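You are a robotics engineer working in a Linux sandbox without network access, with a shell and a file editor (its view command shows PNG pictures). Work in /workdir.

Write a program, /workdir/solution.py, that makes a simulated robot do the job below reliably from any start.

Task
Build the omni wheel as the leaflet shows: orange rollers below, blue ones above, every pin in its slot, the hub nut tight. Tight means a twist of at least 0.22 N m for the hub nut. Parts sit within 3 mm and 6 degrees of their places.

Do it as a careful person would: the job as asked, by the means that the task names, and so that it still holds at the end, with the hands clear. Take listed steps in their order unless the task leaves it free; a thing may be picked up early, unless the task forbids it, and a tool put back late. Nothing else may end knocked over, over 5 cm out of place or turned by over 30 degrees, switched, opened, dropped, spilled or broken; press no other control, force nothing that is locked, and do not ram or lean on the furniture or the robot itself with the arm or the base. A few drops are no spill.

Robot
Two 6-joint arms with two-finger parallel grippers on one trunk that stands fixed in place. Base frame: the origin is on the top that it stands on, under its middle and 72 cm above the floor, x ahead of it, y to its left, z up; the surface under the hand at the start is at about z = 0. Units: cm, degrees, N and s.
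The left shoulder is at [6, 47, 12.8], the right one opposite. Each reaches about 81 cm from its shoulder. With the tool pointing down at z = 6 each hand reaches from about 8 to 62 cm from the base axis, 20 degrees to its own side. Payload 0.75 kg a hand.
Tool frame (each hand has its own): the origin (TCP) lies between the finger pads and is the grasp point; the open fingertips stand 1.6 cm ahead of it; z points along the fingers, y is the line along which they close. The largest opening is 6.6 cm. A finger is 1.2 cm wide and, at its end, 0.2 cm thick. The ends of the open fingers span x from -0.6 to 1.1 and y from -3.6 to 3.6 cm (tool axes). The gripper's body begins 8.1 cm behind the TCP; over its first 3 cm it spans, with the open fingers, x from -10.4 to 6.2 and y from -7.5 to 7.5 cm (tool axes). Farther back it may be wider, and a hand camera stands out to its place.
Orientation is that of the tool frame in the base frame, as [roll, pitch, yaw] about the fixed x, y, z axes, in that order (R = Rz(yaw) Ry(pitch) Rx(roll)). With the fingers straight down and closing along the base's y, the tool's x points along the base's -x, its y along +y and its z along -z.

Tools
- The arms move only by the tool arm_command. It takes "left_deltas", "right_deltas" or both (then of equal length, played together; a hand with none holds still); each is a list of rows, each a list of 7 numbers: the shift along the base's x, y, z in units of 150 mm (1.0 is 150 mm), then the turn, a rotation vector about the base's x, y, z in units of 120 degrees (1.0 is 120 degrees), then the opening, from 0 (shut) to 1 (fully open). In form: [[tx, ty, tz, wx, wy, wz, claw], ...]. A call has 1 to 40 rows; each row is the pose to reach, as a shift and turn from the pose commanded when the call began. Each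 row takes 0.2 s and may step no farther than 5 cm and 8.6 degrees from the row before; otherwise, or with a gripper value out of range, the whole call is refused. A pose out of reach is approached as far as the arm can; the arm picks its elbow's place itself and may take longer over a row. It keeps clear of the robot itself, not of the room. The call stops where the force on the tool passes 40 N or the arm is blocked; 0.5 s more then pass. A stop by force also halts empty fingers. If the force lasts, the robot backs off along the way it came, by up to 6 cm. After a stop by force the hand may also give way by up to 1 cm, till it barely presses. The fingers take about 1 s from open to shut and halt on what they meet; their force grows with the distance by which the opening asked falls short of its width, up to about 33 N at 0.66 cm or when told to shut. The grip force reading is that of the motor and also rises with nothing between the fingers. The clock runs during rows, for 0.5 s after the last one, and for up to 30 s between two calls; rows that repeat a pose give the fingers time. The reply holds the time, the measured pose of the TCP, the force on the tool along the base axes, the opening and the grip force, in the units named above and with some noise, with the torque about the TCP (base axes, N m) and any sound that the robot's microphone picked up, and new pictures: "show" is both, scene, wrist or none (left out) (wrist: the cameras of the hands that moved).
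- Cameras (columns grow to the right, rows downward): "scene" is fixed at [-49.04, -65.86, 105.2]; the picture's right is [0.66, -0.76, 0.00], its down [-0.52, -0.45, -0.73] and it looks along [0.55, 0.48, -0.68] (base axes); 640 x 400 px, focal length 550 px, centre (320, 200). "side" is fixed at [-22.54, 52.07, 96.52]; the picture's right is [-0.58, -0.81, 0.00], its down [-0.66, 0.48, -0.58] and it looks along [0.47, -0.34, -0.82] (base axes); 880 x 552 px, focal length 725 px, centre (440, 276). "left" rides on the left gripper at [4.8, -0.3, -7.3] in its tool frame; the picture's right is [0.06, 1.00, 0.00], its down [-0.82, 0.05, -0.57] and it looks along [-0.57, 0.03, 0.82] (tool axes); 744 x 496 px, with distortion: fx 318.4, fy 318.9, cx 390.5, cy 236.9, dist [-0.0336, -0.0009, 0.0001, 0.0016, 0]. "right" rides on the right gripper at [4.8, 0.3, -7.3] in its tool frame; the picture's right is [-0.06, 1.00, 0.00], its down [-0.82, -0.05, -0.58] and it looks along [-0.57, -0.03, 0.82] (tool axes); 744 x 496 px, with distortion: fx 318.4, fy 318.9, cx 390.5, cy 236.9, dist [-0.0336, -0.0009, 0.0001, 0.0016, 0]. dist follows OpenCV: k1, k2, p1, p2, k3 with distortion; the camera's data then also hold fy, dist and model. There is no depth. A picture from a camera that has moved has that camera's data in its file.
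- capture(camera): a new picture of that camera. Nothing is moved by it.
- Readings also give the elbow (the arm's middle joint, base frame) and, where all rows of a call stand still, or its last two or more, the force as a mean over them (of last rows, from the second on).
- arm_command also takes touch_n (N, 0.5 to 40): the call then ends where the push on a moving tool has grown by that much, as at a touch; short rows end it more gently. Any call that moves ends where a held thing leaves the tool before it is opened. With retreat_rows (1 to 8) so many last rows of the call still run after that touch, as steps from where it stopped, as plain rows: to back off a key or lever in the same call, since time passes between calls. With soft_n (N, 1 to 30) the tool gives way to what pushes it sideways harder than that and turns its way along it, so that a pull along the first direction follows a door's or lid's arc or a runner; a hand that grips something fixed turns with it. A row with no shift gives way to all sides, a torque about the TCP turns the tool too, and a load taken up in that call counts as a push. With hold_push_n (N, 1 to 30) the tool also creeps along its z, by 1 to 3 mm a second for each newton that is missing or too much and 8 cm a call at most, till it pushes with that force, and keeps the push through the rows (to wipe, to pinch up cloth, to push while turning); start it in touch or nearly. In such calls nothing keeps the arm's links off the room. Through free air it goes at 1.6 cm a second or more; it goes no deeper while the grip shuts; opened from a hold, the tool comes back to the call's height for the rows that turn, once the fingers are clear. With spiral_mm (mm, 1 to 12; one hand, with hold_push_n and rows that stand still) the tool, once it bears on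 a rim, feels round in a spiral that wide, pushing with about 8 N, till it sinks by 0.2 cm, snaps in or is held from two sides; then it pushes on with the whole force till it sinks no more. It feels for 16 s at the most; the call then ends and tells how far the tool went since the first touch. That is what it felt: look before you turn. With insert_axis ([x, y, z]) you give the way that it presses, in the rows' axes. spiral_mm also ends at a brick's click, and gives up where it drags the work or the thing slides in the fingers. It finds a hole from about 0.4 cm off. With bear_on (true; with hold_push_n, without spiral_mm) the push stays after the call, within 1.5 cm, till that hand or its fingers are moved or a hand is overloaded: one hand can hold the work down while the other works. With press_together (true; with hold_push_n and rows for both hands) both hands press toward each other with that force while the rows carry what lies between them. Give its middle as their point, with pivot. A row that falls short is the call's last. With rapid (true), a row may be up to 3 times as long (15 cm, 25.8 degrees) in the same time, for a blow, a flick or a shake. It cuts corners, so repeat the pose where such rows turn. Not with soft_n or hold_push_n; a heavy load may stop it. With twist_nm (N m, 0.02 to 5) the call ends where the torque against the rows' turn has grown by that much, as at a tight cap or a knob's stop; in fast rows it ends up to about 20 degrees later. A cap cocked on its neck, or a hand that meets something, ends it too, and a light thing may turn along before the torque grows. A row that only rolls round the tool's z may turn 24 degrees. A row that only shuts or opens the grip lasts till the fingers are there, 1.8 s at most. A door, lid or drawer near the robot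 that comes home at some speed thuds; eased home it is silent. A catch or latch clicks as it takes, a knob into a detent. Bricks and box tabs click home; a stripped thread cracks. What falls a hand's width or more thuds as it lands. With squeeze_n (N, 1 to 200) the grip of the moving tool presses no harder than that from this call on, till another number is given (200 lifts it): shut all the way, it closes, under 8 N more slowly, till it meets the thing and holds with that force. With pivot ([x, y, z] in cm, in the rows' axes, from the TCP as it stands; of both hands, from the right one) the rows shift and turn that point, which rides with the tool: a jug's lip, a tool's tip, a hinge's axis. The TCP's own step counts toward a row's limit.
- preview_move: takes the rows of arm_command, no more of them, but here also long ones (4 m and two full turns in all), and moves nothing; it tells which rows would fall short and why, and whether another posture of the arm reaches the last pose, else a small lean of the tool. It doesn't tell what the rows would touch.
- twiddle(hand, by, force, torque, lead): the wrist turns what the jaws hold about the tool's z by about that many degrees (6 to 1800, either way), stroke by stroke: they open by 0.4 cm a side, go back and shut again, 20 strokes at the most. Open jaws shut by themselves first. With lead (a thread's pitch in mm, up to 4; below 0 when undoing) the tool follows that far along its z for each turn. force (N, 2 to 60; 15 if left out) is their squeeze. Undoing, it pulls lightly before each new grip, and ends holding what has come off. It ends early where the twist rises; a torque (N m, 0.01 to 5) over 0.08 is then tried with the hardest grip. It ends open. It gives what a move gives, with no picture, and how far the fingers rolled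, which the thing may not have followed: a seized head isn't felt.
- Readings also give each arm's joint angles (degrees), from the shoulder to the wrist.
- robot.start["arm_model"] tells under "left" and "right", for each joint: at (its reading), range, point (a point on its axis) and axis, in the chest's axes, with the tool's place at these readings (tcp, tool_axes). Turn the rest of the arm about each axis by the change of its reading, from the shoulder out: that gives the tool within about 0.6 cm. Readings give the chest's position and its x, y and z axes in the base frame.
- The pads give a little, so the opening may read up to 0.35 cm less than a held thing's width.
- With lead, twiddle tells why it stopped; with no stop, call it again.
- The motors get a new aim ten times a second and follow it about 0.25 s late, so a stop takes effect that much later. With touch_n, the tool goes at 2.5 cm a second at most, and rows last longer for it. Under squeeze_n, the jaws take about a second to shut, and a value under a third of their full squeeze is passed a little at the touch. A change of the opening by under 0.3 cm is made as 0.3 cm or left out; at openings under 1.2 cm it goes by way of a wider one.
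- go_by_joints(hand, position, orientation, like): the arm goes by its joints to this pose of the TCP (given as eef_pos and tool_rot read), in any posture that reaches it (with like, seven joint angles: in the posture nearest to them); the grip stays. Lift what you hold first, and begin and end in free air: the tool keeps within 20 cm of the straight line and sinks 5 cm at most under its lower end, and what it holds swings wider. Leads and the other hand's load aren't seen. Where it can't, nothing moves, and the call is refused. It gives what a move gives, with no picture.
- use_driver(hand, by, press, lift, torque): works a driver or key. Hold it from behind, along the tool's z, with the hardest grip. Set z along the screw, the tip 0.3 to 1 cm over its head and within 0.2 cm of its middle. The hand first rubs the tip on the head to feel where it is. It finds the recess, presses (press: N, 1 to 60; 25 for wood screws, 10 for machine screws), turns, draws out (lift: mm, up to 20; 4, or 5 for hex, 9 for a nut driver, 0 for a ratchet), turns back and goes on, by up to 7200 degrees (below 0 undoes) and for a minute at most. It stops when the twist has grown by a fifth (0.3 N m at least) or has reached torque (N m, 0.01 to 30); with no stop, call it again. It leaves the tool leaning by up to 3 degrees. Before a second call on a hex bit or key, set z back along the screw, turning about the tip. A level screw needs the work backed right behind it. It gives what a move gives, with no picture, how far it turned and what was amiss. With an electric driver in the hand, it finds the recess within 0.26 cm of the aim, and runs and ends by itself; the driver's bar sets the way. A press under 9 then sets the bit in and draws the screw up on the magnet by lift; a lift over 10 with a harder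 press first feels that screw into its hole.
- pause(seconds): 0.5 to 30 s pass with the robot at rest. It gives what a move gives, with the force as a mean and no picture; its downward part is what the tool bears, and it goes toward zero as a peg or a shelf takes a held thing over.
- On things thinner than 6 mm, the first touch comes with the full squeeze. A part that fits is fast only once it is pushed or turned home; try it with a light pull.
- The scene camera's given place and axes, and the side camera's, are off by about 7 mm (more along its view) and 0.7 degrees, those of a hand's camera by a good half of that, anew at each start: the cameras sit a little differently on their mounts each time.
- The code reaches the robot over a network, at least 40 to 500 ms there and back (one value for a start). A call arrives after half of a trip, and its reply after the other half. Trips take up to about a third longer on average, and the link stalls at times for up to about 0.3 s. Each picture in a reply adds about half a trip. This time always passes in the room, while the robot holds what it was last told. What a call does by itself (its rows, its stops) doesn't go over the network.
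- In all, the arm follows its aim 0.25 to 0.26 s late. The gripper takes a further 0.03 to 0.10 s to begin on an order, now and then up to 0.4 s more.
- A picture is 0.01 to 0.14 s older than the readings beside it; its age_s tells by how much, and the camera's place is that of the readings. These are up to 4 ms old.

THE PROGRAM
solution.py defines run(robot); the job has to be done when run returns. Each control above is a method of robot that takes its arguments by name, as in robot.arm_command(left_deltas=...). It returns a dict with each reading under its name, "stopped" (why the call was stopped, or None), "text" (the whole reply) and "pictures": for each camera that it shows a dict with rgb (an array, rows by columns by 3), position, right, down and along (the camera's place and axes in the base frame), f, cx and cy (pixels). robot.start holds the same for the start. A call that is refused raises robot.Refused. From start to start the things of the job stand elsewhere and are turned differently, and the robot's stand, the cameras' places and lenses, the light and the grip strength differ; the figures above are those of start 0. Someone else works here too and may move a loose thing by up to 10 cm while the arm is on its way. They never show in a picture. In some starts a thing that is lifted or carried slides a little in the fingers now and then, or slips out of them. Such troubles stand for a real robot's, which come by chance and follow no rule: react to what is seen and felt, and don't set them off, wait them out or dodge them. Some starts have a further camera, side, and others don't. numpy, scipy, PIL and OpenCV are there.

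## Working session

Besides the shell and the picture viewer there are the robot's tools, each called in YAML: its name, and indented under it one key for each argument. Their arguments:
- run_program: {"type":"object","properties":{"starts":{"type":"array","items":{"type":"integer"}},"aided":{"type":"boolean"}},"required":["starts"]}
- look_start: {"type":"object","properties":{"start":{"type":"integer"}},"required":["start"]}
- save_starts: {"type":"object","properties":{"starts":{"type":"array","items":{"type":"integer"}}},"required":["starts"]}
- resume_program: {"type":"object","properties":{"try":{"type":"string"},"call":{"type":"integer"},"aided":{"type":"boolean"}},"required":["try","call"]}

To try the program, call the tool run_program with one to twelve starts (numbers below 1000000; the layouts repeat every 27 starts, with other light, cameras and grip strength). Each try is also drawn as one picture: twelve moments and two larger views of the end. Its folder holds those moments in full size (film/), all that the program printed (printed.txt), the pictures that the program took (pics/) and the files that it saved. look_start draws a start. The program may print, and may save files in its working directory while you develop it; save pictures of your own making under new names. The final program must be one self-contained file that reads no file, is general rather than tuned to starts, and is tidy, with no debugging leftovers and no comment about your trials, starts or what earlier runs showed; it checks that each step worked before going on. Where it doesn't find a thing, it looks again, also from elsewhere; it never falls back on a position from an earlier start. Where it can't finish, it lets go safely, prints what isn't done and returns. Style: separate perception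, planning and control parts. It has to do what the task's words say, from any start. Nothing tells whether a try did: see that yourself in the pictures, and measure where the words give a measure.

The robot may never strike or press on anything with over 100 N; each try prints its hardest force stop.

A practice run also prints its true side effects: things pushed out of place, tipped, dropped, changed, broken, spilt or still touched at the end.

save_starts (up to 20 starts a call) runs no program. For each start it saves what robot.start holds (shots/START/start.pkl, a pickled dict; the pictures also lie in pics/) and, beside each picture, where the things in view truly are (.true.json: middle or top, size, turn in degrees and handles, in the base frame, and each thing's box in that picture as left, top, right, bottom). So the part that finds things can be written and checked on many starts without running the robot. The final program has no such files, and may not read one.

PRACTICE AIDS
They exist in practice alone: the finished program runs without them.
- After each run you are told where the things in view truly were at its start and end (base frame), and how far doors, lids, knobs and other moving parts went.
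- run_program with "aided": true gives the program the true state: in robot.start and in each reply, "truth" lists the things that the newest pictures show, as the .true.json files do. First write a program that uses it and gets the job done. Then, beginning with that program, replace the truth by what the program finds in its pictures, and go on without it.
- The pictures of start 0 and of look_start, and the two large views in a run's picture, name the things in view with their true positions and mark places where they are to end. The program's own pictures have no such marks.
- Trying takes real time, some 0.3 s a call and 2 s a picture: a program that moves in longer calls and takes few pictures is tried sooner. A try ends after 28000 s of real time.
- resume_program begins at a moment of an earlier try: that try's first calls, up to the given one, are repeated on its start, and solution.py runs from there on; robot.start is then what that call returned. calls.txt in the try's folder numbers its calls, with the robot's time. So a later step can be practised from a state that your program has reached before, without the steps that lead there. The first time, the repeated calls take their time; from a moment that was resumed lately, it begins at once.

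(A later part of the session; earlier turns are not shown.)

```bash
cd /workdir; python3 -c "
import pickle,json,glob
for s in range(28):
    d=pickle.load(open(f'shots/{s}/start.pkl','rb'))
    P=d['pictures']
    print(s,list(P),d['left_eef_pos'],d['right_eef_pos'],d['chest position'], d['arm_model']['left']['point'][0],d['arm_model']['right']['point'][0], P['scene']['position'], P['side']['position'] if 'side' in P else '')
    th=json.load(open(f'shots/{s}/pics/000_scene.true.json'))['things']
    print('   ',[(t['name'],t['centre'],t['yaw'],t['tilt']) for t in th if t['name']!='roller'])
    print('   ',[(*t['centre'],t['tilt']) for t in th if t['name']=='roller'])
"; python3 -c "import mujoco"
```

```text
0 ['scene', 'right', 'left', 'side'] [37.37, 18.83, 22.05] [31.57, -16.09, 28.0] [-0.0, -0.0, 12.81] [6.0, 47.0, -4.8] [6.0, -47.0, -4.8] [-49.04 -65.86 105.2 ] [-22.54  52.07  96.52]
    [('wheel hub', [30.4, 8.0, 4.0], -170.0, 0), ('middle plate', [40.2, 53.3, 2.2], -69.0, 0), ('cover plate', [22.5, -36.1, 1.1], -20.0, 0), ('hub nut', [12.4, -16.0, 0.8], 50.0, 0)]
    [(47.4, 4.0, 1.1, 0), (19.7, 20.3, 1.1, 0), (14.3, 8.4, 1.1, 0), (47.5, 14.0, 1.1, 0), (45.9, 26.7, 1.1, 0), (5.4, 31.8, 1.1, 0), (44.6, -2.6, 1.1, 0), (26.5, 18.9, 1.3, 0), (37.7, -5.9, 1.7, 0), (18.1, -9.5, 1.1, 0), (14.5, 0.9, 1.1, 0), (35.9, -23.5, 1.1, 0)]
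1 ['scene', 'right', 'left', 'side'] [33.32, 11.96, 21.89] [32.24, -14.59, 22.03] [-0.01, 0.0, 12.79] [6.0, 47.0, -4.8] [6.0, -47.0, -4.8] [ 57.57 101.02 104.74] [-46.87 -84.58 153.43]
    [('wheel hub', [19.2, -1.3, 3.9], -13.0, 1), ('middle plate', [33.3, 43.3, 2.2], -171.0, 0), ('cover plate', [21.7, -41.4, 1.1], -91.0, 0), ('hub nut', [55.0, -40.1, 0.8], 4.0, 0)]
    [(41.6, 12.8, 1.1, 22), (14.8, 11.8, 1.1, 0), (53.0, 14.6, 1.1, 0), (52.7, 29.6, 1.1, 0), (45.5, 4.1, 1.1, 0), (16.0, 19.5, 1.1, 0), (45.5, -13.5, 1.1, 0), (44.9, -6.2, 1.1, 0), (17.6, -22.1, 1.1, 0), (33.6, 8.2, 1.3, 0), (32.6, -3.0, 1.3, 0), (32.6, -36.2, 1.1, 0)]
2 ['scene', 'right', 'left', 'side'] [26.05, 12.77, 29.4] [31.46, -16.33, 22.06] [-0.0, 0.01, 12.8] [6.0, 47.0, -4.8] [6.0, -47.0, -4.8] [ 55.67 -74.71  69.  ] [  0.83  20.77 110.03]
    [('wheel hub', [32.5, -2.2, 4.0], 21.0, 0), ('middle plate', [35.7, 46.6, 2.2], -4.0, 0), ('cover plate', [25.9, -39.5, 1.1], -98.0, 0), ('hub nut', [49.4, -34.6, 0.8], -170.0, 0)]
    [(45.0, 22.5, 1.1, 0), (6.3, 13.7, 1.1, 0), (46.3, -7.7, 1.1, 0), (39.8, 33.5, 1.1, 0), (10.9, 1.3, 1.1, 0), (46.0, 12.8, 1.1, 0), (45.7, -16.1, 1.1, 0), (13.1, -24.9, 1.1, 0), (46.1, -24.4, 1.1, 0), (47.2, 0.5, 1.1, 0), (12.1, -12.8, 1.1, 0), (16.8, -7.1, 1.1, 0)]
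3 ['scene', 'right', 'left', 'side'] [31.15, 16.92, 24.93] [37.57, -18.4, 21.99] [-0.02, 0.02, 12.81] [6.0, 47.0, -4.8] [6.0, -47.0, -4.8] [-18.39 -39.13  95.34] [-51.2  -73.52 153.35]
    [('wheel hub', [16.7, 7.2, 4.0], -81.0, 2), ('middle plate', [41.6, 48.8, 2.2], 121.0, 0), ('cover plate', [28.2, -35.7, 1.1], -46.0, 0), ('hub nut', [55.3, -31.1, 0.8], -44.0, 0)]
    [(41.5, 16.5, 1.1, 0), (40.5, 27.6, 1.1, 0), (41.7, -2.1, 1.1, 0), (32.2, 8.8, 1.3, 0), (11.0, 26.2, 1.1, 0), (11.9, 20.4, 1.1, 0), (41.9, 9.7, 1.1, 0), (4.4, -9.1, 1.1, 0), (28.9, 1.0, 1.3, 0), (33.1, -19.5, 1.9, 4), (43.4, -21.5, 1.1, 0), (40.8, -13.6, 1.1, 0)]
4 ['scene', 'right', 'left', 'side'] [39.56, 46.98, 20.46] [35.52, -40.94, 30.55] [0.01, 0.01, 12.81] [6.0, 47.0, -4.8] [6.0, -47.0, -4.8] [-15.03  57.17  93.55] [-43.81  97.85 149.62]
    [('wheel hub', [19.2, -1.7, 3.9], -103.0, 1), ('middle plate', [34.6, 46.7, 2.2], 20.0, 0), ('cover plate', [30.3, -47.0, 1.1], 8.0, 0), ('hub nut', [41.7, -36.2, 0.8], -1.0, 0)]
    [(46.5, 4.2, 1.1, 0), (32.6, 1.7, 1.3, 0), (43.9, 23.4, 1.1, 0), (15.5, 16.6, 1.1, 0), (35.4, -6.3, 1.3, 0), (7.0, 13.7, 1.1, 0), (29.8, -34.1, 1.1, 0), (53.9, -29.6, 1.1, 0), (41.3, -4.2, 1.3, 0), (38.6, -25.1, 1.5, 0), (44.3, -17.6, 1.1, 0), (18.4, -27.8, 1.1, 0)]
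5 ['scene', 'right', 'left', 'side'] [37.19, 19.31, 21.86] [34.27, -8.84, 21.77] [0.01, 0.01, 12.8] [6.0, 47.0, -4.8] [6.0, -47.0, -4.8] [ 11.61 -70.98 127.32] [-25.5   79.02 127.33]
    [('wheel hub', [31.9, 10.0, 4.0], -90.0, 0), ('middle plate', [39.3, 50.0, 2.2], 48.0, 0), ('cover plate', [13.2, -18.0, 1.1], 131.0, 0), ('hub nut', [37.7, -22.6, 0.8], 2.0, 0)]
    [(26.9, 20.9, 1.2, 42), (17.3, 35.1, 1.1, 0), (6.7, 18.0, 1.1, 0), (15.2, 11.9, 1.1, 0), (24.9, 33.5, 1.3, 54), (45.2, -1.4, 1.1, 0), (46.4, -16.3, 1.1, 0), (44.8, 24.5, 1.1, 0), (52.2, -8.5, 1.1, 0), (18.3, 4.9, 1.1, 0), (51.1, -33.0, 1.1, 0), (40.9, -30.3, 1.1, 0)]
6 ['scene', 'right', 'left', 'side'] [34.24, 24.04, 24.21] [34.54, -7.76, 21.93] [-0.01, -0.01, 12.8] [6.0, 47.0, -4.8] [6.0, -47.0, -4.8] [-54.08 -74.56  87.89] [55.58 96.82 70.2 ]
    [('wheel hub', [30.5, 9.3, 4.0], -89.0, 0), ('middle plate', [35.1, 55.6, 2.2], 161.0, 0), ('cover plate', [19.5, -28.1, 1.1], 54.0, 0), ('hub nut', [45.9, -5.7, 0.8], 32.0, 0)]
    [(13.8, 18.5, 1.1, 0), (50.4, 30.4, 1.1, 0), (32.4, 44.8, 1.1, 0), (16.4, 30.2, 1.1, 0), (18.7, 40.7, 1.1, 0), (37.5, 34.5, 1.7, 0), (44.9, -13.7, 1.1, 0), (59.9, -26.7, 1.1, 0), (44.6, -33.8, 1.1, 0), (17.7, 9.7, 1.1, 0), (43.8, 8.4, 1.1, 0), (47.3, -23.9, 1.1, 0)]
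7 ['scene', 'right', 'left', 'side'] [33.44, 11.78, 27.0] [27.65, -8.72, 26.07] [0.01, 0.02, 12.8] [6.0, 47.0, -4.8] [6.0, -47.0, -4.8] [-10.15 -49.5  100.52] [-31.69 -92.26 158.38]
    [('wheel hub', [25.8, 1.0, 4.0], 10.0, 0), ('middle plate', [35.6, 45.6, 2.2], 111.0, 0), ('cover plate', [28.0, -40.4, 1.1], 167.0, 0), ('hub nut', [43.5, -33.8, 0.8], -97.0, 0)]
    [(39.9, 29.5, 1.1, 0), (5.0, 9.9, 1.1, 0), (22.5, 35.9, 1.1, 0), (28.4, 30.7, 1.3, 13), (7.0, 20.6, 1.1, 0), (40.2, 16.0, 1.1, 0), (11.7, -2.4, 1.1, 0), (5.8, -11.7, 1.1, 0), (40.0, 8.8, 1.1, 0), (41.1, -18.9, 1.1, 0), (30.0, -26.6, 1.5, 0), (40.5, -5.2, 1.1, 0)]
8 ['scene', 'right', 'left', 'side'] [36.19, 21.04, 22.06] [27.98, -7.61, 26.96] [0.0, 0.02, 12.79] [6.0, 47.0, -4.8] [6.0, -47.0, -4.8] [-35.55  77.28 118.16] [-22.65 -71.9  118.15]
    [('wheel hub', [19.7, 2.3, 4.0], -95.0, 1), ('middle plate', [43.0, 46.9, 2.2], 49.0, 0), ('cover plate', [33.6, -35.2, 1.1], 175.0, 0), ('hub nut', [44.9, -19.3, 0.8], 25.0, 0)]
    [(20.3, 40.3, 1.1, 0), (44.6, 22.4, 1.1, 0), (33.0, 6.0, 1.3, 0), (9.9, 23.1, 1.1, 0), (35.5, 0.5, 1.3, 0), (37.7, 12.7, 1.3, 0), (45.0, -11.3, 1.1, 0), (52.0, -23.2, 1.1, 0), (37.2, -11.6, 1.7, 0), (11.8, -26.0, 1.1, 0), (13.7, -11.5, 1.1, 0), (44.6, 14.7, 1.1, 0)]
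9 ['scene', 'right', 'left', 'side'] [39.32, 39.34, 27.76] [39.6, -46.97, 20.51] [-0.01, -0.01, 12.79] [6.0, 47.0, -4.8] [6.0, -47.0, -4.8] [ -50.49 -121.15  117.85] [-64.3  112.02 130.8 ]
    [('wheel hub', [18.7, 8.6, 3.9], -33.0, 1), ('middle plate', [27.9, 50.3, 2.2], -139.0, 0), ('cover plate', [15.2, -27.5, 1.1], -93.0, 0), ('hub nut', [37.2, 3.1, 1.0], -140.0, 0)]
    [(46.9, 27.5, 1.1, 0), (30.8, 21.4, 1.4, 10), (39.5, 26.7, 1.6, 84), (43.7, 44.8, 1.1, 0), (8.6, 33.3, 1.1, 0), (34.0, 38.5, 1.1, 0), (46.2, 0.5, 1.1, 0), (27.5, -31.4, 1.1, 0), (27.9, -25.5, 1.1, 0), (13.1, -6.8, 1.1, 0), (15.8, -16.0, 1.1, 0), (36.7, -22.3, 1.1, 0)]
10 ['scene', 'right', 'left', 'side'] [36.91, 19.74, 22.01] [34.2, -9.28, 24.28] [0.0, -0.02, 12.8] [6.0, 47.0, -4.8] [6.0, -47.0, -4.8] [-44.24 -54.18 118.43] [ 26.25 119.58  98.96]
    [('wheel hub', [33.3, 9.9, 4.0], 94.0, 0), ('middle plate', [27.9, 54.8, 2.2], 42.0, 0), ('cover plate', [22.9, -35.8, 1.1], 136.0, 0), ('hub nut', [48.8, -17.3, 0.8], -59.0, 0)]
    [(19.2, -3.3, 1.1, 0), (45.3, 20.8, 1.1, 0), (11.9, 19.4, 1.1, 0), (19.5, 12.6, 1.1, 0), (13.9, 27.2, 1.1, 0), (28.9, 39.8, 1.1, 0), (46.9, -1.7, 1.1, 0), (18.2, 3.8, 1.1, 0), (16.1, -10.1, 1.1, 0), (45.7, 5.4, 1.1, 0), (28.1, -16.5, 1.5, 0), (46.8, 12.4, 1.1, 0)]
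11 ['scene', 'right', 'left', 'side'] [34.07, 9.65, 21.96] [30.23, -18.56, 28.37] [0.01, -0.0, 12.8] [6.0, 47.0, -4.8] [6.0, -47.0, -4.8] [ 42.6  -84.94  81.12] [ -38.94 -108.27  147.54]
    [('wheel hub', [31.2, 0.2, 4.0], 91.0, 0), ('middle plate', [34.2, 36.6, 2.2], -75.0, 0), ('cover plate', [33.3, -50.9, 1.1], 35.0, 0), ('hub nut', [61.7, -33.6, 0.8], 128.0, 0)]
    [(44.8, -1.6, 1.1, 0), (10.1, 6.2, 1.1, 0), (46.0, 11.3, 1.1, 0), (30.3, 23.9, 1.5, 0), (41.0, 22.4, 1.1, 0), (16.3, -3.6, 1.1, 0), (11.8, -14.8, 1.1, 0), (18.1, 8.5, 1.1, 0), (45.9, -23.0, 1.1, 0), (27.1, -10.0, 1.3, 0), (46.5, -15.9, 1.2, 73), (54.0, -44.7, 1.1, 0)]
12 ['scene', 'right', 'left', 'side'] [31.29, 16.6, 24.85] [32.22, -14.72, 21.98] [0.02, -0.0, 12.78] [6.0, 47.0, -4.8] [6.0, -47.0, -4.8] [-15.21  53.38  92.47] [-10.03 -54.91  93.37]
    [('wheel hub', [40.6, -4.1, 4.0], -5.0, 0), ('middle plate', [37.3, 44.4, 2.2], 97.0, 0), ('cover plate', [27.5, -44.3, 1.1], 4.0, 0), ('hub nut', [53.1, -24.0, 0.8], -39.0, 0)]
    [(25.5, 7.9, 1.3, 0), (12.9, 21.1, 1.1, 0), (46.3, 9.6, 1.1, 0), (46.8, 32.4, 1.1, 0), (31.3, 7.4, 1.3, 0), (17.5, 13.3, 1.1, 0), (16.2, -3.5, 1.1, 0), (48.6, -31.2, 1.1, 0), (39.9, -40.6, 1.1, 0), (16.5, 6.8, 1.1, 0), (26.6, 0.4, 1.3, 0), (45.7, -23.3, 1.1, 0)]
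13 ['scene', 'right', 'left', 'side'] [39.59, 46.97, 20.46] [31.63, -27.45, 31.4] [0.01, 0.02, 12.81] [6.0, 47.0, -4.8] [6.0, -47.0, -4.8] [-9.55 58.89 83.6 ] [-38.69 108.37 133.06]
    [('wheel hub', [31.1, -12.1, 4.0], -87.0, 0), ('middle plate', [15.5, 24.4, 2.2], -87.0, 0), ('cover plate', [25.1, -52.4, 1.1], 58.0, 0), ('hub nut', [46.4, -15.7, 0.8], -40.0, 0)]
    [(46.7, 2.7, 1.1, 0), (12.4, -17.2, 1.1, 0), (49.7, 15.9, 1.1, 0), (15.7, -8.6, 1.1, 0), (11.0, 1.9, 1.1, 0), (42.7, -6.1, 1.2, 8), (37.9, -26.3, 1.5, 68), (19.6, -24.7, 1.1, 0), (8.6, -24.4, 1.1, 0), (46.3, -36.4, 1.1, 0), (39.5, -55.4, 1.1, 0), (26.2, -34.1, 1.8, 0)]
14 ['scene', 'right', 'left', 'side'] [35.0, 5.73, 21.85] [32.8, -25.99, 25.52] [-0.02, -0.01, 12.78] [6.0, 47.0, -4.8] [6.0, -47.0, -4.8] [-27.95 -56.15  89.86] [-57.76  76.67 153.97]
    [('wheel hub', [31.9, -6.0, 4.0], 20.0, 0), ('middle plate', [25.9, 38.6, 2.2], 176.0, 0), ('cover plate', [28.5, -45.7, 1.1], 16.0, 0), ('hub nut', [62.0, -38.2, 0.8], 103.0, 0)]
    [(47.0, 10.0, 1.1, 0), (33.9, 6.0, 1.4, 10), (6.7, 8.4, 1.1, 0), (43.6, -10.4, 1.1, 0), (15.6, -2.9, 1.1, 0), (49.8, 23.3, 1.1, 0), (39.3, -19.6, 1.5, 0), (46.8, -3.7, 1.1, 0), (47.9, -30.8, 1.1, 0), (7.9, -14.8, 1.1, 0), (50.1, -49.0, 1.1, 0), (47.1, -21.5, 1.1, 0)]
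15 ['scene', 'right', 'left', 'side'] [29.02, -0.61, 21.89] [29.81, -44.07, 29.49] [0.01, 0.01, 12.81] [6.0, 47.0, -4.8] [6.0, -47.0, -4.8] [  36.02 -100.33   65.53] [-13.04 -61.64  98.4 ]
    [('wheel hub', [32.6, -10.3, 4.0], -83.0, 0), ('middle plate', [15.9, 30.5, 2.2], -61.0, 0), ('cover plate', [21.6, -56.8, 1.1], -68.0, 0), ('hub nut', [35.7, -42.8, 0.8], 51.0, 0)]
    [(35.7, -0.3, 1.3, 0), (5.7, 14.2, 1.1, 0), (16.9, -3.4, 1.1, 0), (13.1, 9.9, 1.1, 0), (47.6, 21.1, 1.1, 0), (46.0, 5.2, 1.1, 0), (50.6, -39.7, 1.1, 0), (46.3, -17.3, 1.1, 0), (11.4, -10.9, 1.1, 0), (17.1, -31.4, 1.1, 0), (51.3, -53.1, 1.1, 0), (44.3, -26.7, 1.1, 0)]
16 ['scene', 'right', 'left', 'side'] [34.1, 9.45, 21.95] [30.31, -18.36, 24.51] [0.0, 0.01, 12.8] [6.0, 47.0, -4.8] [6.0, -47.0, -4.8] [ -7.33  73.1  126.48] [ 61.13 -74.11  66.42]
    [('wheel hub', [39.0, -3.0, 4.0], -105.0, 0), ('middle plate', [33.2, 45.4, 2.2], 116.0, 0), ('cover plate', [23.8, -41.5, 1.1], 180.0, 0), ('hub nut', [47.7, -33.8, 0.8], -145.0, 0)]
    [(14.9, 4.4, 1.1, 0), (45.7, 15.0, 1.1, 0), (17.9, 23.2, 1.1, 0), (20.9, 31.3, 1.1, 0), (43.0, 33.1, 1.1, 0), (26.1, 2.0, 1.3, 0), (58.1, -24.3, 1.1, 0), (45.5, -20.0, 1.1, 0), (15.5, -28.5, 1.1, 0), (32.4, -27.1, 1.6, 3), (45.1, -26.7, 1.1, 0), (7.8, -11.4, 1.1, 0)]
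17 ['scene', 'right', 'left', 'side'] [35.0, 5.63, 21.76] [36.39, -20.58, 21.96] [0.0, 0.01, 12.79] [6.0, 47.0, -4.8] [6.0, -47.0, -4.8] [  57.09 -153.31  115.01] [ -44.14 -120.77  137.91]
    [('wheel hub', [31.9, -10.0, 4.0], -99.0, 0), ('middle plate', [24.0, 29.2, 2.2], -66.0, 0), ('cover plate', [36.5, -51.4, 1.1], 35.0, 0), ('hub nut', [46.8, -34.2, 0.8], -62.0, 0)]
    [(44.8, 30.3, 1.1, 0), (9.6, 8.3, 1.1, 0), (46.7, -9.5, 1.1, 0), (47.8, -2.8, 1.1, 0), (14.4, -14.2, 1.1, 0), (43.0, 15.9, 1.5, 0), (37.9, -21.3, 1.1, 0), (10.9, -22.0, 1.1, 0), (11.5, -29.2, 1.1, 0), (18.1, -3.8, 1.1, 0), (46.0, -21.5, 1.1, 0), (18.0, -21.6, 1.1, 0)]
18 ['scene', 'right', 'left', 'side'] [33.44, 11.73, 21.84] [32.15, -14.85, 21.92] [0.0, -0.01, 12.8] [6.0, 47.0, -4.8] [6.0, -47.0, -4.8] [  40.66 -124.78  138.77] [-15.63 120.05  47.07]
    [('wheel hub', [31.1, -2.6, 4.0], -90.0, 0), ('middle plate', [24.2, 41.3, 2.2], 11.0, 0), ('cover plate', [25.0, -42.9, 1.1], -145.0, 0), ('hub nut', [41.0, -33.1, 0.8], -34.0, 0)]
    [(36.0, 39.0, 1.1, 0), (43.4, 7.2, 1.1, 0), (19.7, 0.9, 1.1, 0), (43.4, 31.0, 1.1, 0), (45.9, -1.1, 1.1, 0), (6.4, 8.4, 1.1, 0), (23.3, -15.0, 1.4, 19), (43.0, -24.7, 1.1, 0), (16.3, -20.8, 1.1, 0), (58.0, -25.9, 1.1, 0), (46.5, -13.0, 1.1, 0), (51.5, -19.5, 1.1, 0)]
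19 ['scene', 'right', 'left', 'side'] [33.78, 10.83, 21.89] [31.47, -16.19, 21.97] [0.0, 0.01, 12.8] [6.0, 47.0, -4.8] [6.0, -47.0, -4.8] [ 31.66 -75.24  75.52] [-24.36 -57.65 124.19]
    [('wheel hub', [30.5, -0.2, 4.0], -87.0, 0), ('middle plate', [31.3, 39.9, 2.2], 134.0, 0), ('cover plate', [27.5, -38.0, 1.1], 152.0, 0), ('hub nut', [58.1, -24.6, 0.8], -172.0, 0)]
    [(14.5, -2.7, 1.1, 0), (21.7, 16.6, 1.3, 36), (44.5, -4.4, 1.1, 0), (54.3, 27.7, 1.1, 0), (17.7, 25.9, 1.1, 0), (43.1, 16.1, 1.1, 0), (45.6, 1.0, 1.1, 0), (15.4, 5.7, 1.1, 0), (44.9, 9.0, 1.1, 0), (49.0, -25.7, 1.1, 0), (46.3, -38.2, 1.1, 0), (15.6, -9.6, 1.1, 0)]
20 ['scene', 'right', 'left', 'side'] [31.77, 27.28, 28.2] [35.15, -4.72, 21.8] [0.0, 0.0, 12.82] [6.0, 47.0, -4.8] [6.0, -47.0, -4.8] [-14.69 -53.02 124.16] [ 55.94 121.29  85.14]
    [('wheel hub', [27.5, 10.6, 4.0], 90.0, 0), ('middle plate', [29.4, 52.1, 2.2], 78.0, 0), ('cover plate', [19.6, -29.5, 1.1], 115.0, 0), ('hub nut', [56.0, -17.8, 0.8], -134.0, 0)]
    [(47.4, 48.0, 1.1, 0), (12.3, 34.2, 1.1, 0), (37.6, 20.4, 1.4, 8), (33.1, 41.2, 1.1, 0), (45.9, 33.2, 1.1, 0), (11.8, 26.3, 1.1, 0), (47.1, -5.8, 1.1, 0), (11.4, 10.1, 1.1, 0), (11.2, 4.2, 1.1, 0), (45.8, -12.7, 1.1, 0), (38.7, -35.1, 1.1, 0), (44.9, 7.9, 1.1, 0)]
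21 ['scene', 'right', 'left', 'side'] [29.03, -0.29, 21.7] [37.06, -39.55, 25.12] [0.01, -0.02, 12.81] [6.0, 47.0, -4.8] [6.0, -47.0, -4.8] [-32.13 -84.71 121.29] [62.27 58.95 95.93]
    [('wheel hub', [31.8, -4.6, 4.0], -94.0, 0), ('middle plate', [38.3, 40.4, 2.2], 115.0, 0), ('cover plate', [25.7, -47.1, 1.1], -100.0, 0), ('hub nut', [46.3, -18.0, 0.8], 9.0, 0)]
    [(12.0, -2.8, 1.1, 0), (46.9, -4.0, 1.1, 0), (47.5, 10.1, 1.1, 0), (12.8, 25.5, 1.1, 0), (6.4, 8.3, 1.1, 0), (41.6, 28.0, 1.1, 0), (12.5, -13.3, 1.1, 0), (20.0, -20.2, 1.1, 0), (47.6, -25.9, 1.1, 0), (53.6, -50.3, 1.1, 0), (46.5, -9.9, 1.1, 0), (40.6, -33.7, 1.1, 0)]
22 ['scene', 'right', 'left', 'side'] [29.03, 20.33, 27.7] [35.09, -4.89, 21.89] [-0.01, -0.02, 12.8] [6.0, 47.0, -4.8] [6.0, -47.0, -4.8] [ 38.84 116.09 105.56] [-31.63 -80.87 105.58]
    [('wheel hub', [33.6, 6.8, 4.0], 104.0, 0), ('middle plate', [25.7, 51.6, 2.2], 42.0, 0), ('cover plate', [20.9, -32.7, 1.1], 92.0, 0), ('hub nut', [54.8, -21.7, 0.8], -20.0, 0)]
    [(43.4, 24.5, 1.1, 0), (26.5, 19.9, 1.3, 0), (45.9, 40.8, 1.1, 0), (6.7, 23.6, 1.1, 0), (44.8, 14.0, 1.1, 0), (14.5, 2.9, 1.1, 0), (14.0, 15.9, 1.1, 0), (14.0, -5.2, 1.1, 0), (51.1, -34.1, 1.1, 0), (36.6, -13.9, 1.5, 0), (46.7, 6.9, 1.1, 0), (29.5, -21.1, 1.1, 0)]
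23 ['scene', 'right', 'left', 'side'] [34.02, 10.03, 22.0] [30.44, -18.21, 24.44] [0.01, 0.0, 12.8] [6.0, 47.0, -4.8] [6.0, -47.0, -4.8] [ 49.21 -68.68  87.32] [-109.85  136.32  135.76]
    [('wheel hub', [30.1, 1.4, 4.0], -92.0, 0), ('middle plate', [24.3, 39.9, 2.2], 63.0, 0), ('cover plate', [33.5, -44.6, 1.1], -98.0, 0), ('hub nut', [57.5, -24.4, 0.8], 110.0, 0)]
    [(47.4, -1.2, 1.1, 0), (14.7, 15.7, 1.1, 0), (45.7, -6.4, 1.1, 0), (43.2, 6.3, 1.1, 0), (44.7, 17.3, 1.1, 0), (45.5, 26.4, 1.1, 0), (13.6, -2.6, 1.1, 0), (17.6, -35.1, 1.1, 0), (45.3, -26.8, 1.1, 0), (10.9, -18.5, 1.1, 0), (32.2, -8.8, 1.3, 0), (18.3, -20.2, 1.1, 0)]
24 ['scene', 'right', 'left', 'side'] [27.24, 10.06, 27.86] [32.84, -13.28, 25.59] [0.0, -0.01, 12.8] [6.0, 47.0, -4.8] [6.0, -47.0, -4.8] [ 53.44  82.47 129.2 ] [-14.12   5.05 111.3 ]
    [('wheel hub', [40.2, 14.4, 4.0], -89.0, 0), ('middle plate', [23.9, 53.2, 2.2], 135.0, 0), ('cover plate', [23.7, -37.3, 1.1], -133.0, 0), ('hub nut', [43.8, -24.0, 0.8], -107.0, 0)]
    [(23.4, 4.3, 1.3, 0), (27.1, 12.2, 1.3, 0), (15.7, 26.7, 1.1, 0), (17.5, 17.4, 1.1, 0), (48.3, 33.5, 1.1, 0), (20.0, 38.0, 1.1, 0), (36.9, 4.1, 1.3, 0), (24.4, 18.3, 1.3, 0), (17.0, 11.6, 1.1, 0), (52.3, -21.8, 1.1, 0), (15.8, -3.8, 1.1, 0), (46.7, 2.0, 1.1, 0)]
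25 ['scene', 'right', 'left', 'side'] [35.11, 31.57, 29.53] [28.71, -4.25, 26.22] [0.01, -0.01, 12.81] [6.0, 47.0, -4.8] [6.0, -47.0, -4.8] [ -7.28 -53.28 101.25] [ 59.05 -91.14 111.48]
    [('wheel hub', [33.3, 10.2, 4.0], -88.0, 0), ('middle plate', [23.6, 56.0, 2.2], 144.0, 0), ('cover plate', [35.4, -38.1, 1.1], -133.0, 0), ('hub nut', [18.7, -9.5, 0.8], 16.0, 0)]
    [(16.5, 14.1, 1.1, 0), (19.7, 28.8, 1.1, 0), (10.5, 31.4, 1.1, 0), (50.4, 42.2, 1.1, 0), (45.9, 33.3, 1.1, 0), (33.3, 37.9, 1.7, 0), (9.1, 13.4, 1.1, 0), (44.1, -0.4, 1.1, 0), (46.0, 24.9, 1.1, 0), (53.4, -24.8, 1.1, 0), (44.8, 12.1, 1.1, 0), (16.8, 4.6, 1.1, 0)]
26 ['scene', 'right', 'left', 'side'] [33.53, 11.49, 22.01] [36.34, -20.8, 22.09] [-0.0, 0.01, 12.8] [6.0, 47.0, -4.8] [6.0, -47.0, -4.8] [-36.04  54.57 125.79] [ -7.27 -87.98 117.31]
    [('wheel hub', [36.6, -0.8, 4.0], -102.0, 0), ('middle plate', [37.7, 40.3, 2.2], 174.0, 0), ('cover plate', [27.2, -37.3, 1.1], 5.0, 0), ('hub nut', [43.4, -36.5, 0.8], -15.0, 0)]
    [(16.1, 35.3, 1.1, 0), (16.4, 0.3, 1.1, 0), (51.5, 27.6, 1.1, 0), (45.7, 10.8, 1.1, 0), (34.4, 27.1, 1.7, 0), (17.3, 15.3, 1.1, 0), (55.3, -36.1, 1.1, 0), (47.6, -13.9, 1.1, 0), (48.0, -26.8, 1.1, 0), (24.8, 2.3, 1.3, 0), (38.1, -31.1, 1.1, 0), (45.1, -47.0, 1.1, 0)]
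27 ['scene', 'right', 'left', 'side'] [32.54, 13.96, 22.05] [32.58, -13.88, 24.69] [-0.01, -0.0, 12.8] [6.0, 47.0, -4.8] [6.0, -47.0, -4.8] [-57.66  99.12 145.05] [56.76 79.24 80.51]
    [('wheel hub', [30.5, 8.0, 4.0], -171.0, 0), ('middle plate', [40.3, 53.3, 2.2], -69.0, 0), ('cover plate', [22.5, -36.1, 1.1], -20.0, 0), ('hub nut', [12.4, -16.0, 0.8], 50.0, 0)]
    [(47.4, 4.0, 1.1, 0), (19.7, 20.3, 1.1, 0), (14.3, 8.4, 1.1, 0), (47.5, 14.0, 1.1, 0), (45.9, 26.7, 1.1, 0), (5.4, 31.8, 1.1, 0), (44.6, -2.6, 1.1, 0), (26.5, 18.8, 1.3, 0), (37.7, -5.9, 1.7, 0), (18.1, -9.5, 1.1, 0), (14.5, 0.9, 1.1, 0), (35.9, -23.5, 1.1, 0)]
```

```bash
cd /workdir; mkdir -p tmp; python3 -c "
import cv2,numpy as np
for g in range(0,27,9):
    ims=[]
    for s in range(g,g+9):
        im=cv2.imread(f'shots/{s}/pics/000_side.png'); 
        im=cv2.resize(im,(660,414),interpolation=cv2.INTER_AREA); cv2.putText(im,str(s),(5,25),0,0.8,(0,0,255),2); ims.append(im)
    cv2.imwrite(f'tmp/side{g}.jpg',np.vstack([np.hstack(ims[i:i+3]) for i in (0,3,6)]))
"
```

```text
(no output)
```

View /workdir/tmp/side0.jpg

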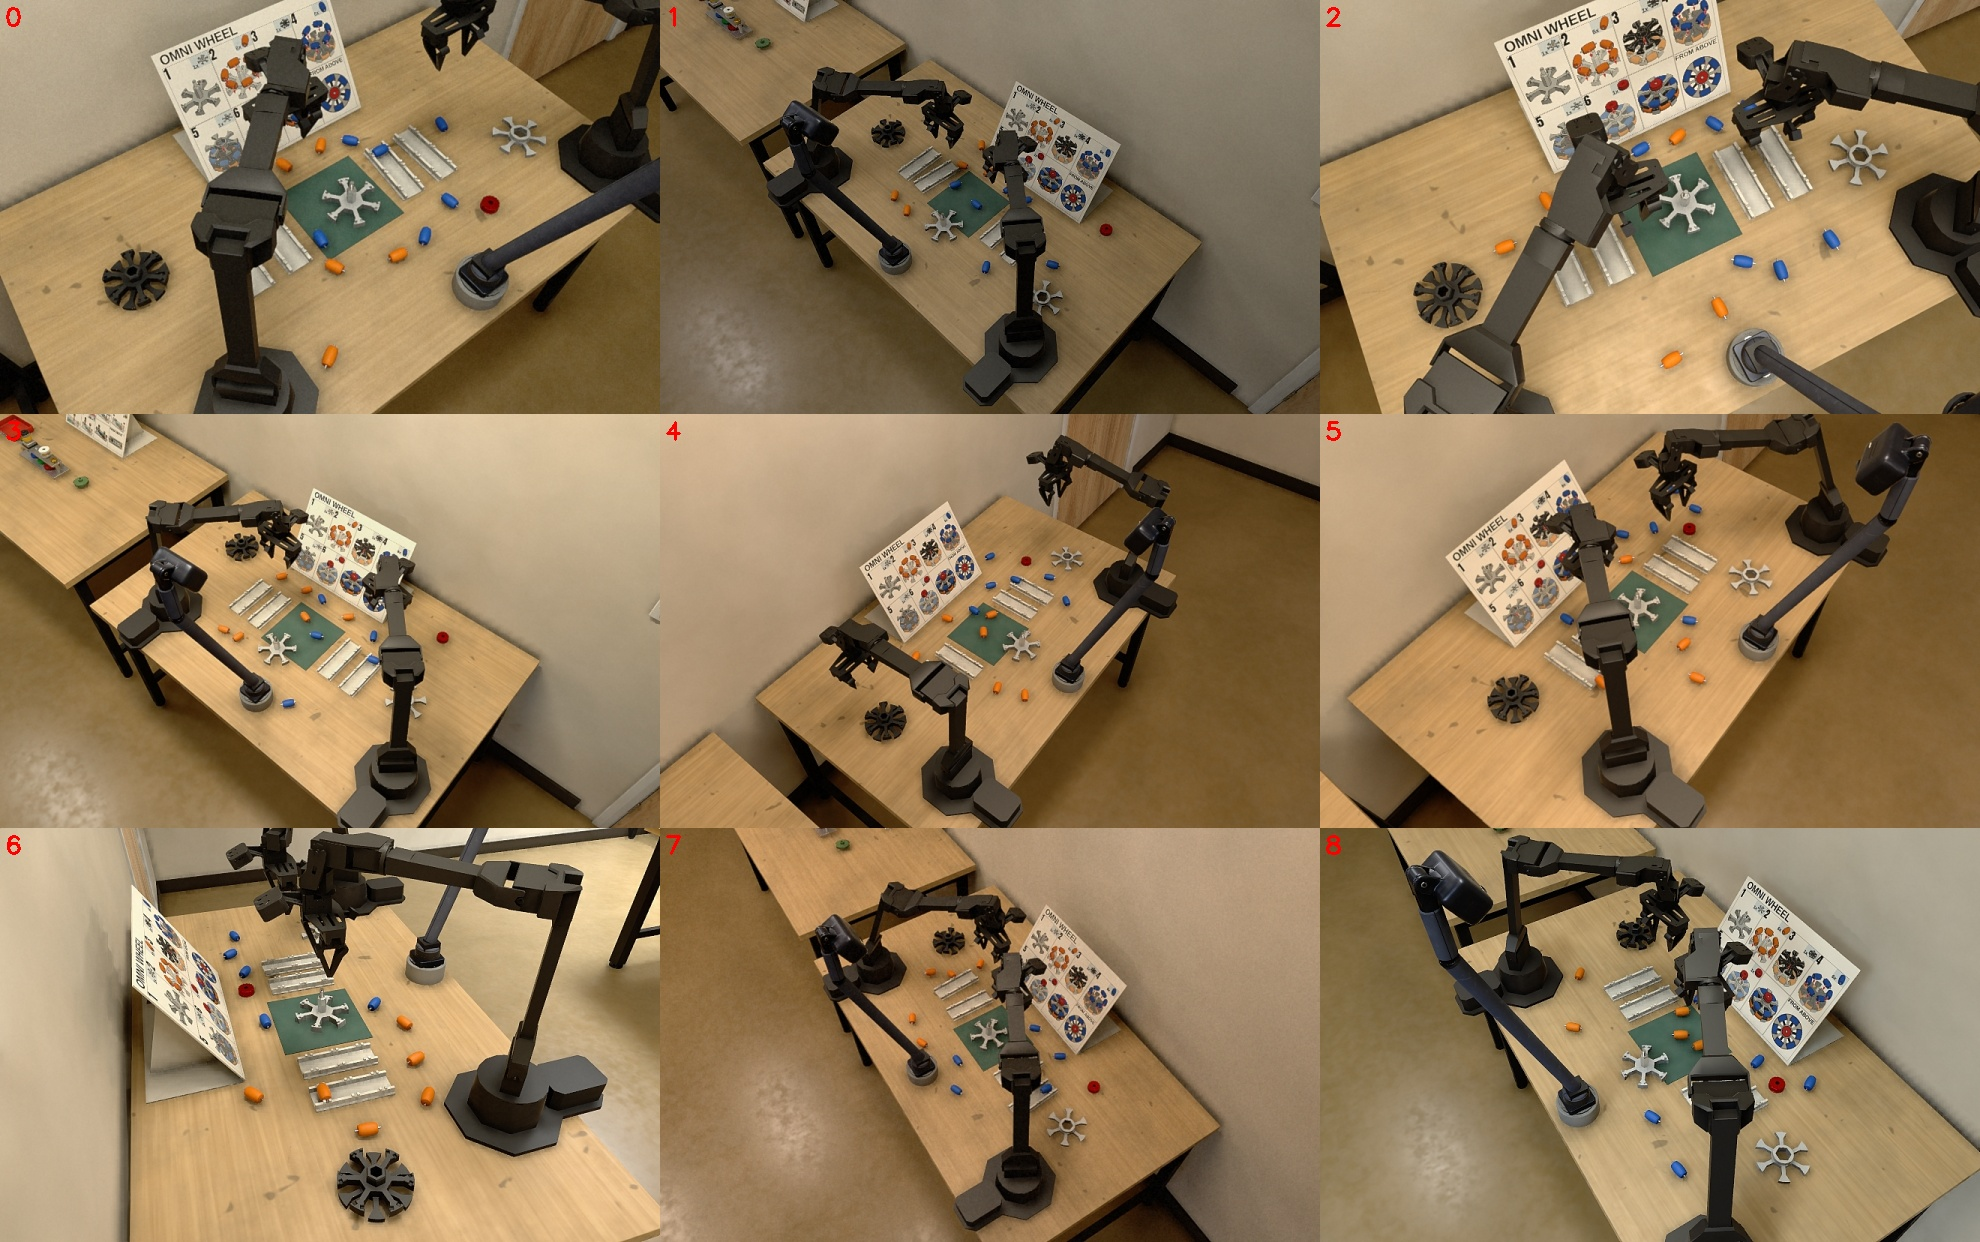

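View /workdir/tmp/side9.jpg

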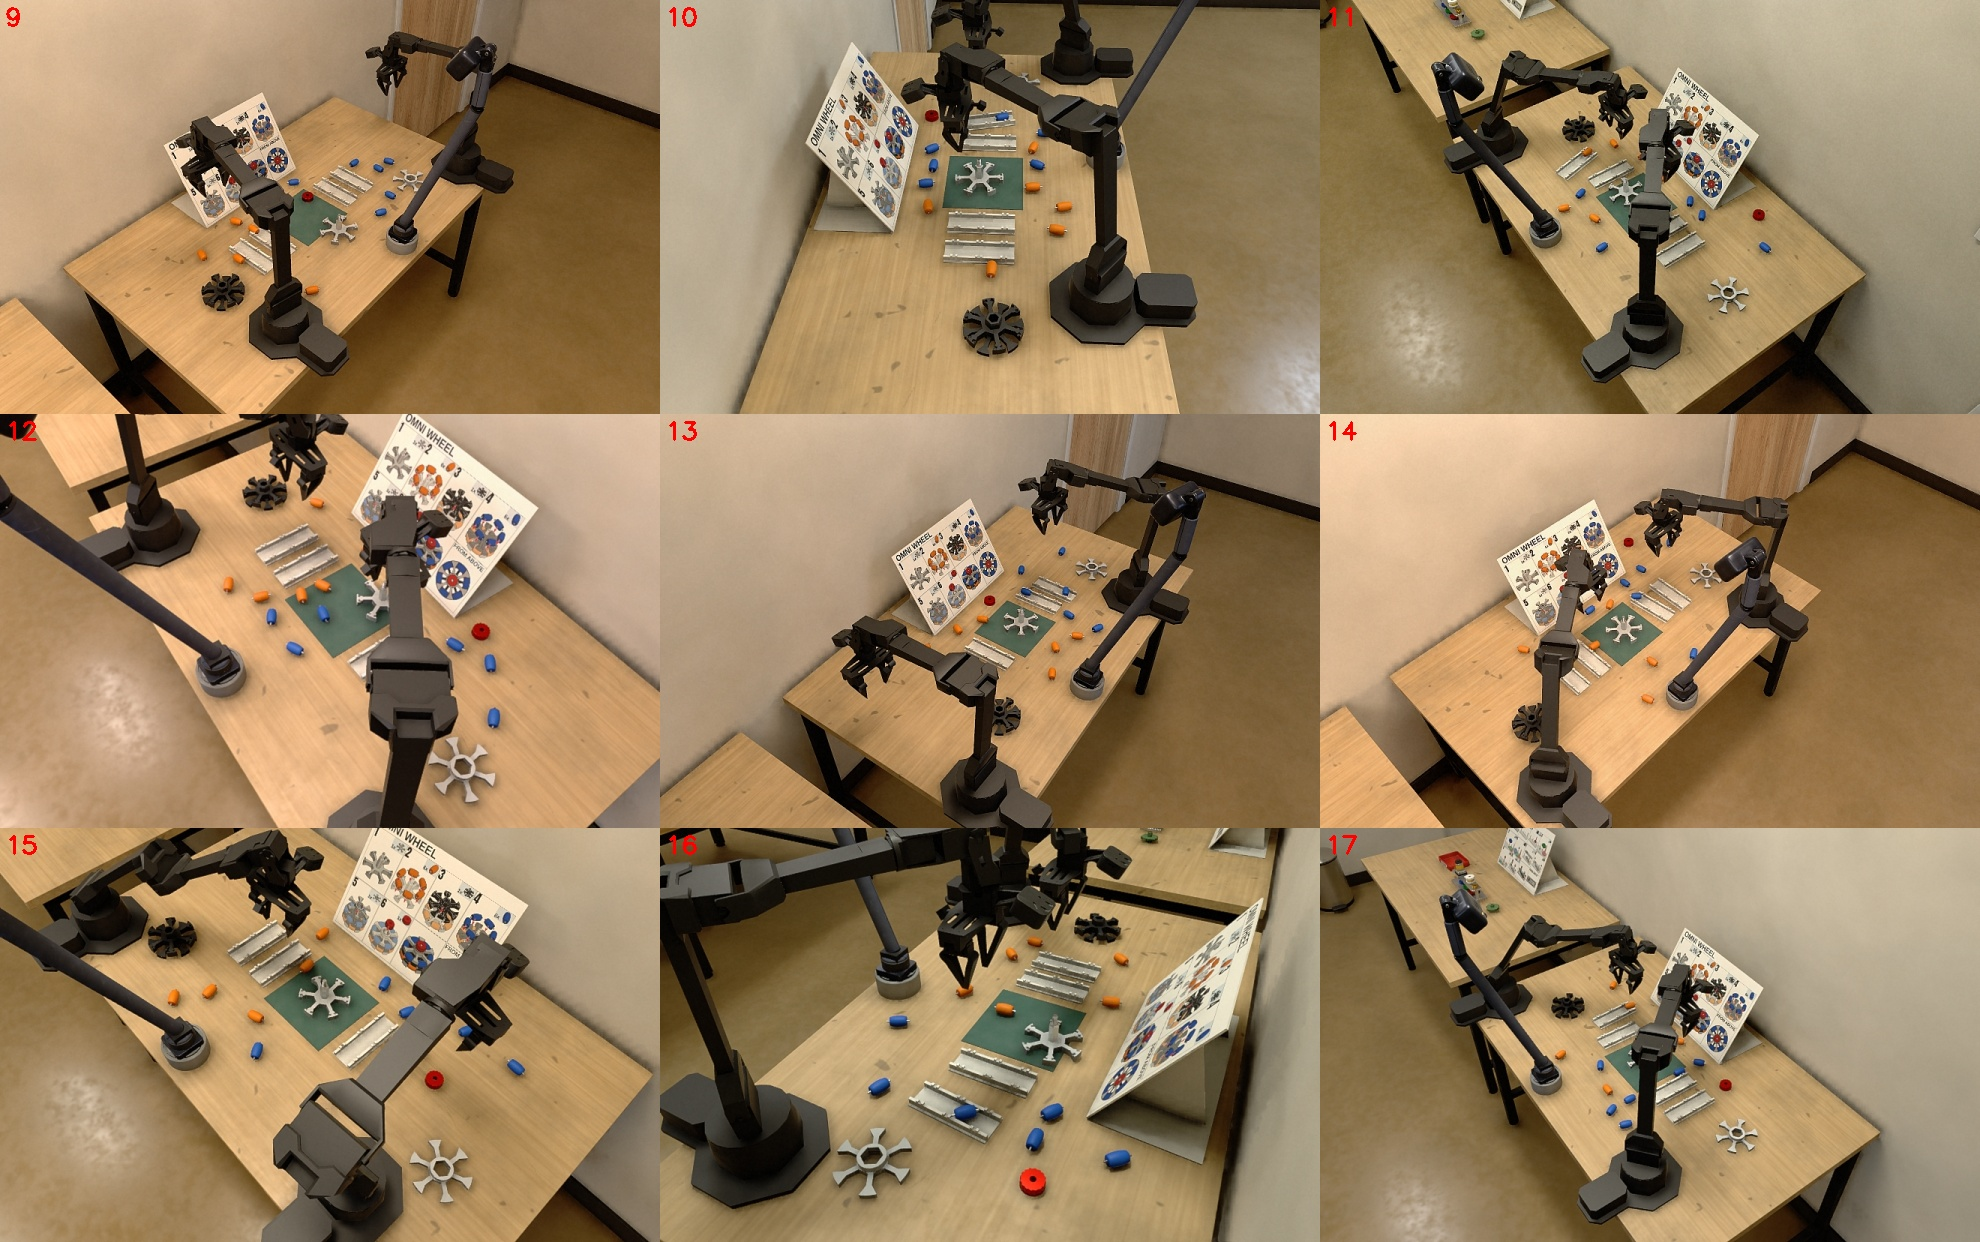

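```bash
cd /workdir; mkdir -p dev; cat > dev/base0.py <<'EOF'
import numpy as np, cv2, pickle, time
from scipy.spatial.transform import Rotation as Rot

def rpy(r): return Rot.from_euler('xyz', r, degrees=True).as_matrix()
def Rz(a): return Rot.from_euler('z', a, degrees=True).as_matrix()
def Ry(a): return Rot.from_euler('y', a, degrees=True).as_matrix()
DOWN = np.diag([-1.,1.,-1.])
def down(yaw=0, pitch=0): return Rz(yaw) @ Ry(pitch) @ DOWN
LOG=[]
class Arm:
    def __init__(s, robot, side):
        s.robot, s.side = robot, side
        s.r = robot.start
        s.cp = np.array(s.r[side+'_eef_pos']); s.cR = rpy(s.r[side+'_tool_rot']); s.g = min(1,s.r[side+'_opening']/6.6)
    @property
    def p(s): return np.array(s.r[s.side+'_eef_pos'])
    @property
    def R(s): return rpy(s.r[s.side+'_tool_rot'])
    def move(s, p=None, R=None, g=None, step=4.0, astep=8.0, hold=0, **kw):
        p = s.cp if p is None else np.array(p,float); R = s.cR if R is None else R
        if g is not None: s.g = g
        d = p - s.cp; w = Rot.from_matrix(R @ s.cR.T).as_rotvec(degrees=True)
        n = max(1, int(np.ceil(max(np.linalg.norm(d)/step, np.linalg.norm(w)/astep))))
        rows = [[*(d*k/n/15), *(w*k/n/120), s.g] for k in range(1,n+1)]
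        rows += [rows[-1]]*hold
        s.r = s.robot.arm_command(**{s.side+'_deltas': [[float(x) for x in r] for r in rows]}, **kw)
        s.cp, s.cR = p, R
        e = Rot.from_matrix(s.R @ R.T).as_rotvec(degrees=True)
        print(s.side, 't', s.r['time_s'], 'cmd', p.round(2), 'err', (s.p-p).round(2), e.round(1), 'F', s.r[s.side+'_ft_force'], 'J', s.r[s.side+'_joint angles'], 'op', s.r[s.side+'_opening'], s.r['stopped'])
        return s.r
    def snap(s, tag=''):
        r = s.robot.capture(camera=s.side)
        LOG.append(dict(tag=tag, side=s.side, pic=r['pictures'][s.side], read={k:v for k,v in s.r.items() if k!='pictures'}, truth=r.get('truth'), cp=s.cp, cR=s.cR))
        return r
def dump(): pickle.dump(LOG, open('log.pkl','wb'))
EOF
cat dev/base0.py > solution.py; cat >> solution.py <<'EOF'
def run(robot):
    L, Rr = Arm(robot,'left'), Arm(robot,'right')
    print(robot.start.get('truth'))
    Rr.move([25,-36,22], down())
    hub=np.array([30.4,8.0,0])
    L.move([36,8,26], down(0,-20)); r=L.snap('leaflet'); print({k:v for k,v in r.items() if k!='pictures'})
    L.move([42,10,18], down(0,-25)); L.snap('leaflet')
    L.move([42,-2,18], down(0,-25)); L.snap('leaflet')
    L.move(hub+[0,0,20], down()); L.snap('hub')
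    L.move(hub+[0,0,13], down(0,0)); L.snap('hub')
    L.move(hub+[3,0,13], down(0,30)); L.snap('hub')
    L.move(hub+[-5,0,10], down(0,0)); L.snap('hub')
    L.move(hub+[-5,0,6], down(0,0)); L.snap('hub')
    L.move(hub+[-6,0,5], down(0,-20)); L.snap('hub')
    L.move(hub+[-5,0,15], down(0,0))
    m=np.array([40.2,53.3,0])
    L.move(m+[-3,0,15], down()); L.snap('mid')
    L.move(m+[-3,0,8], down()); L.snap('mid')
    L.move(m+[2,0,8], down(0,30)); L.snap('mid')
    L.move(m+[-6,0,6], down(0,-25)); L.snap('mid')
    L.move(m+[-3,0,15], down())
    c=np.array([22.5,-36.1,0])
    Rr.move(c+[0,0,12], down(0)); Rr.snap('cover')
    Rr.move(c+[-2,0,6], down(0)); Rr.snap('cover')
    Rr.move(c+[2,0,6], down(0,30)); Rr.snap('cover')
    Rr.move([35.9,-23.5,10], down(0)); Rr.snap('roller')
    Rr.move([35.9,-23.5,5], down(-18)); Rr.snap('roller')
    Rr.move([35.9,-23.5,5], down(72)); Rr.snap('roller')
    Rr.move([20,-20,10], down(72))
    Rr.move([12.4,-16,5], down(90)); Rr.snap('nut')
    dump()
EOF
```

```text
(no output)
```

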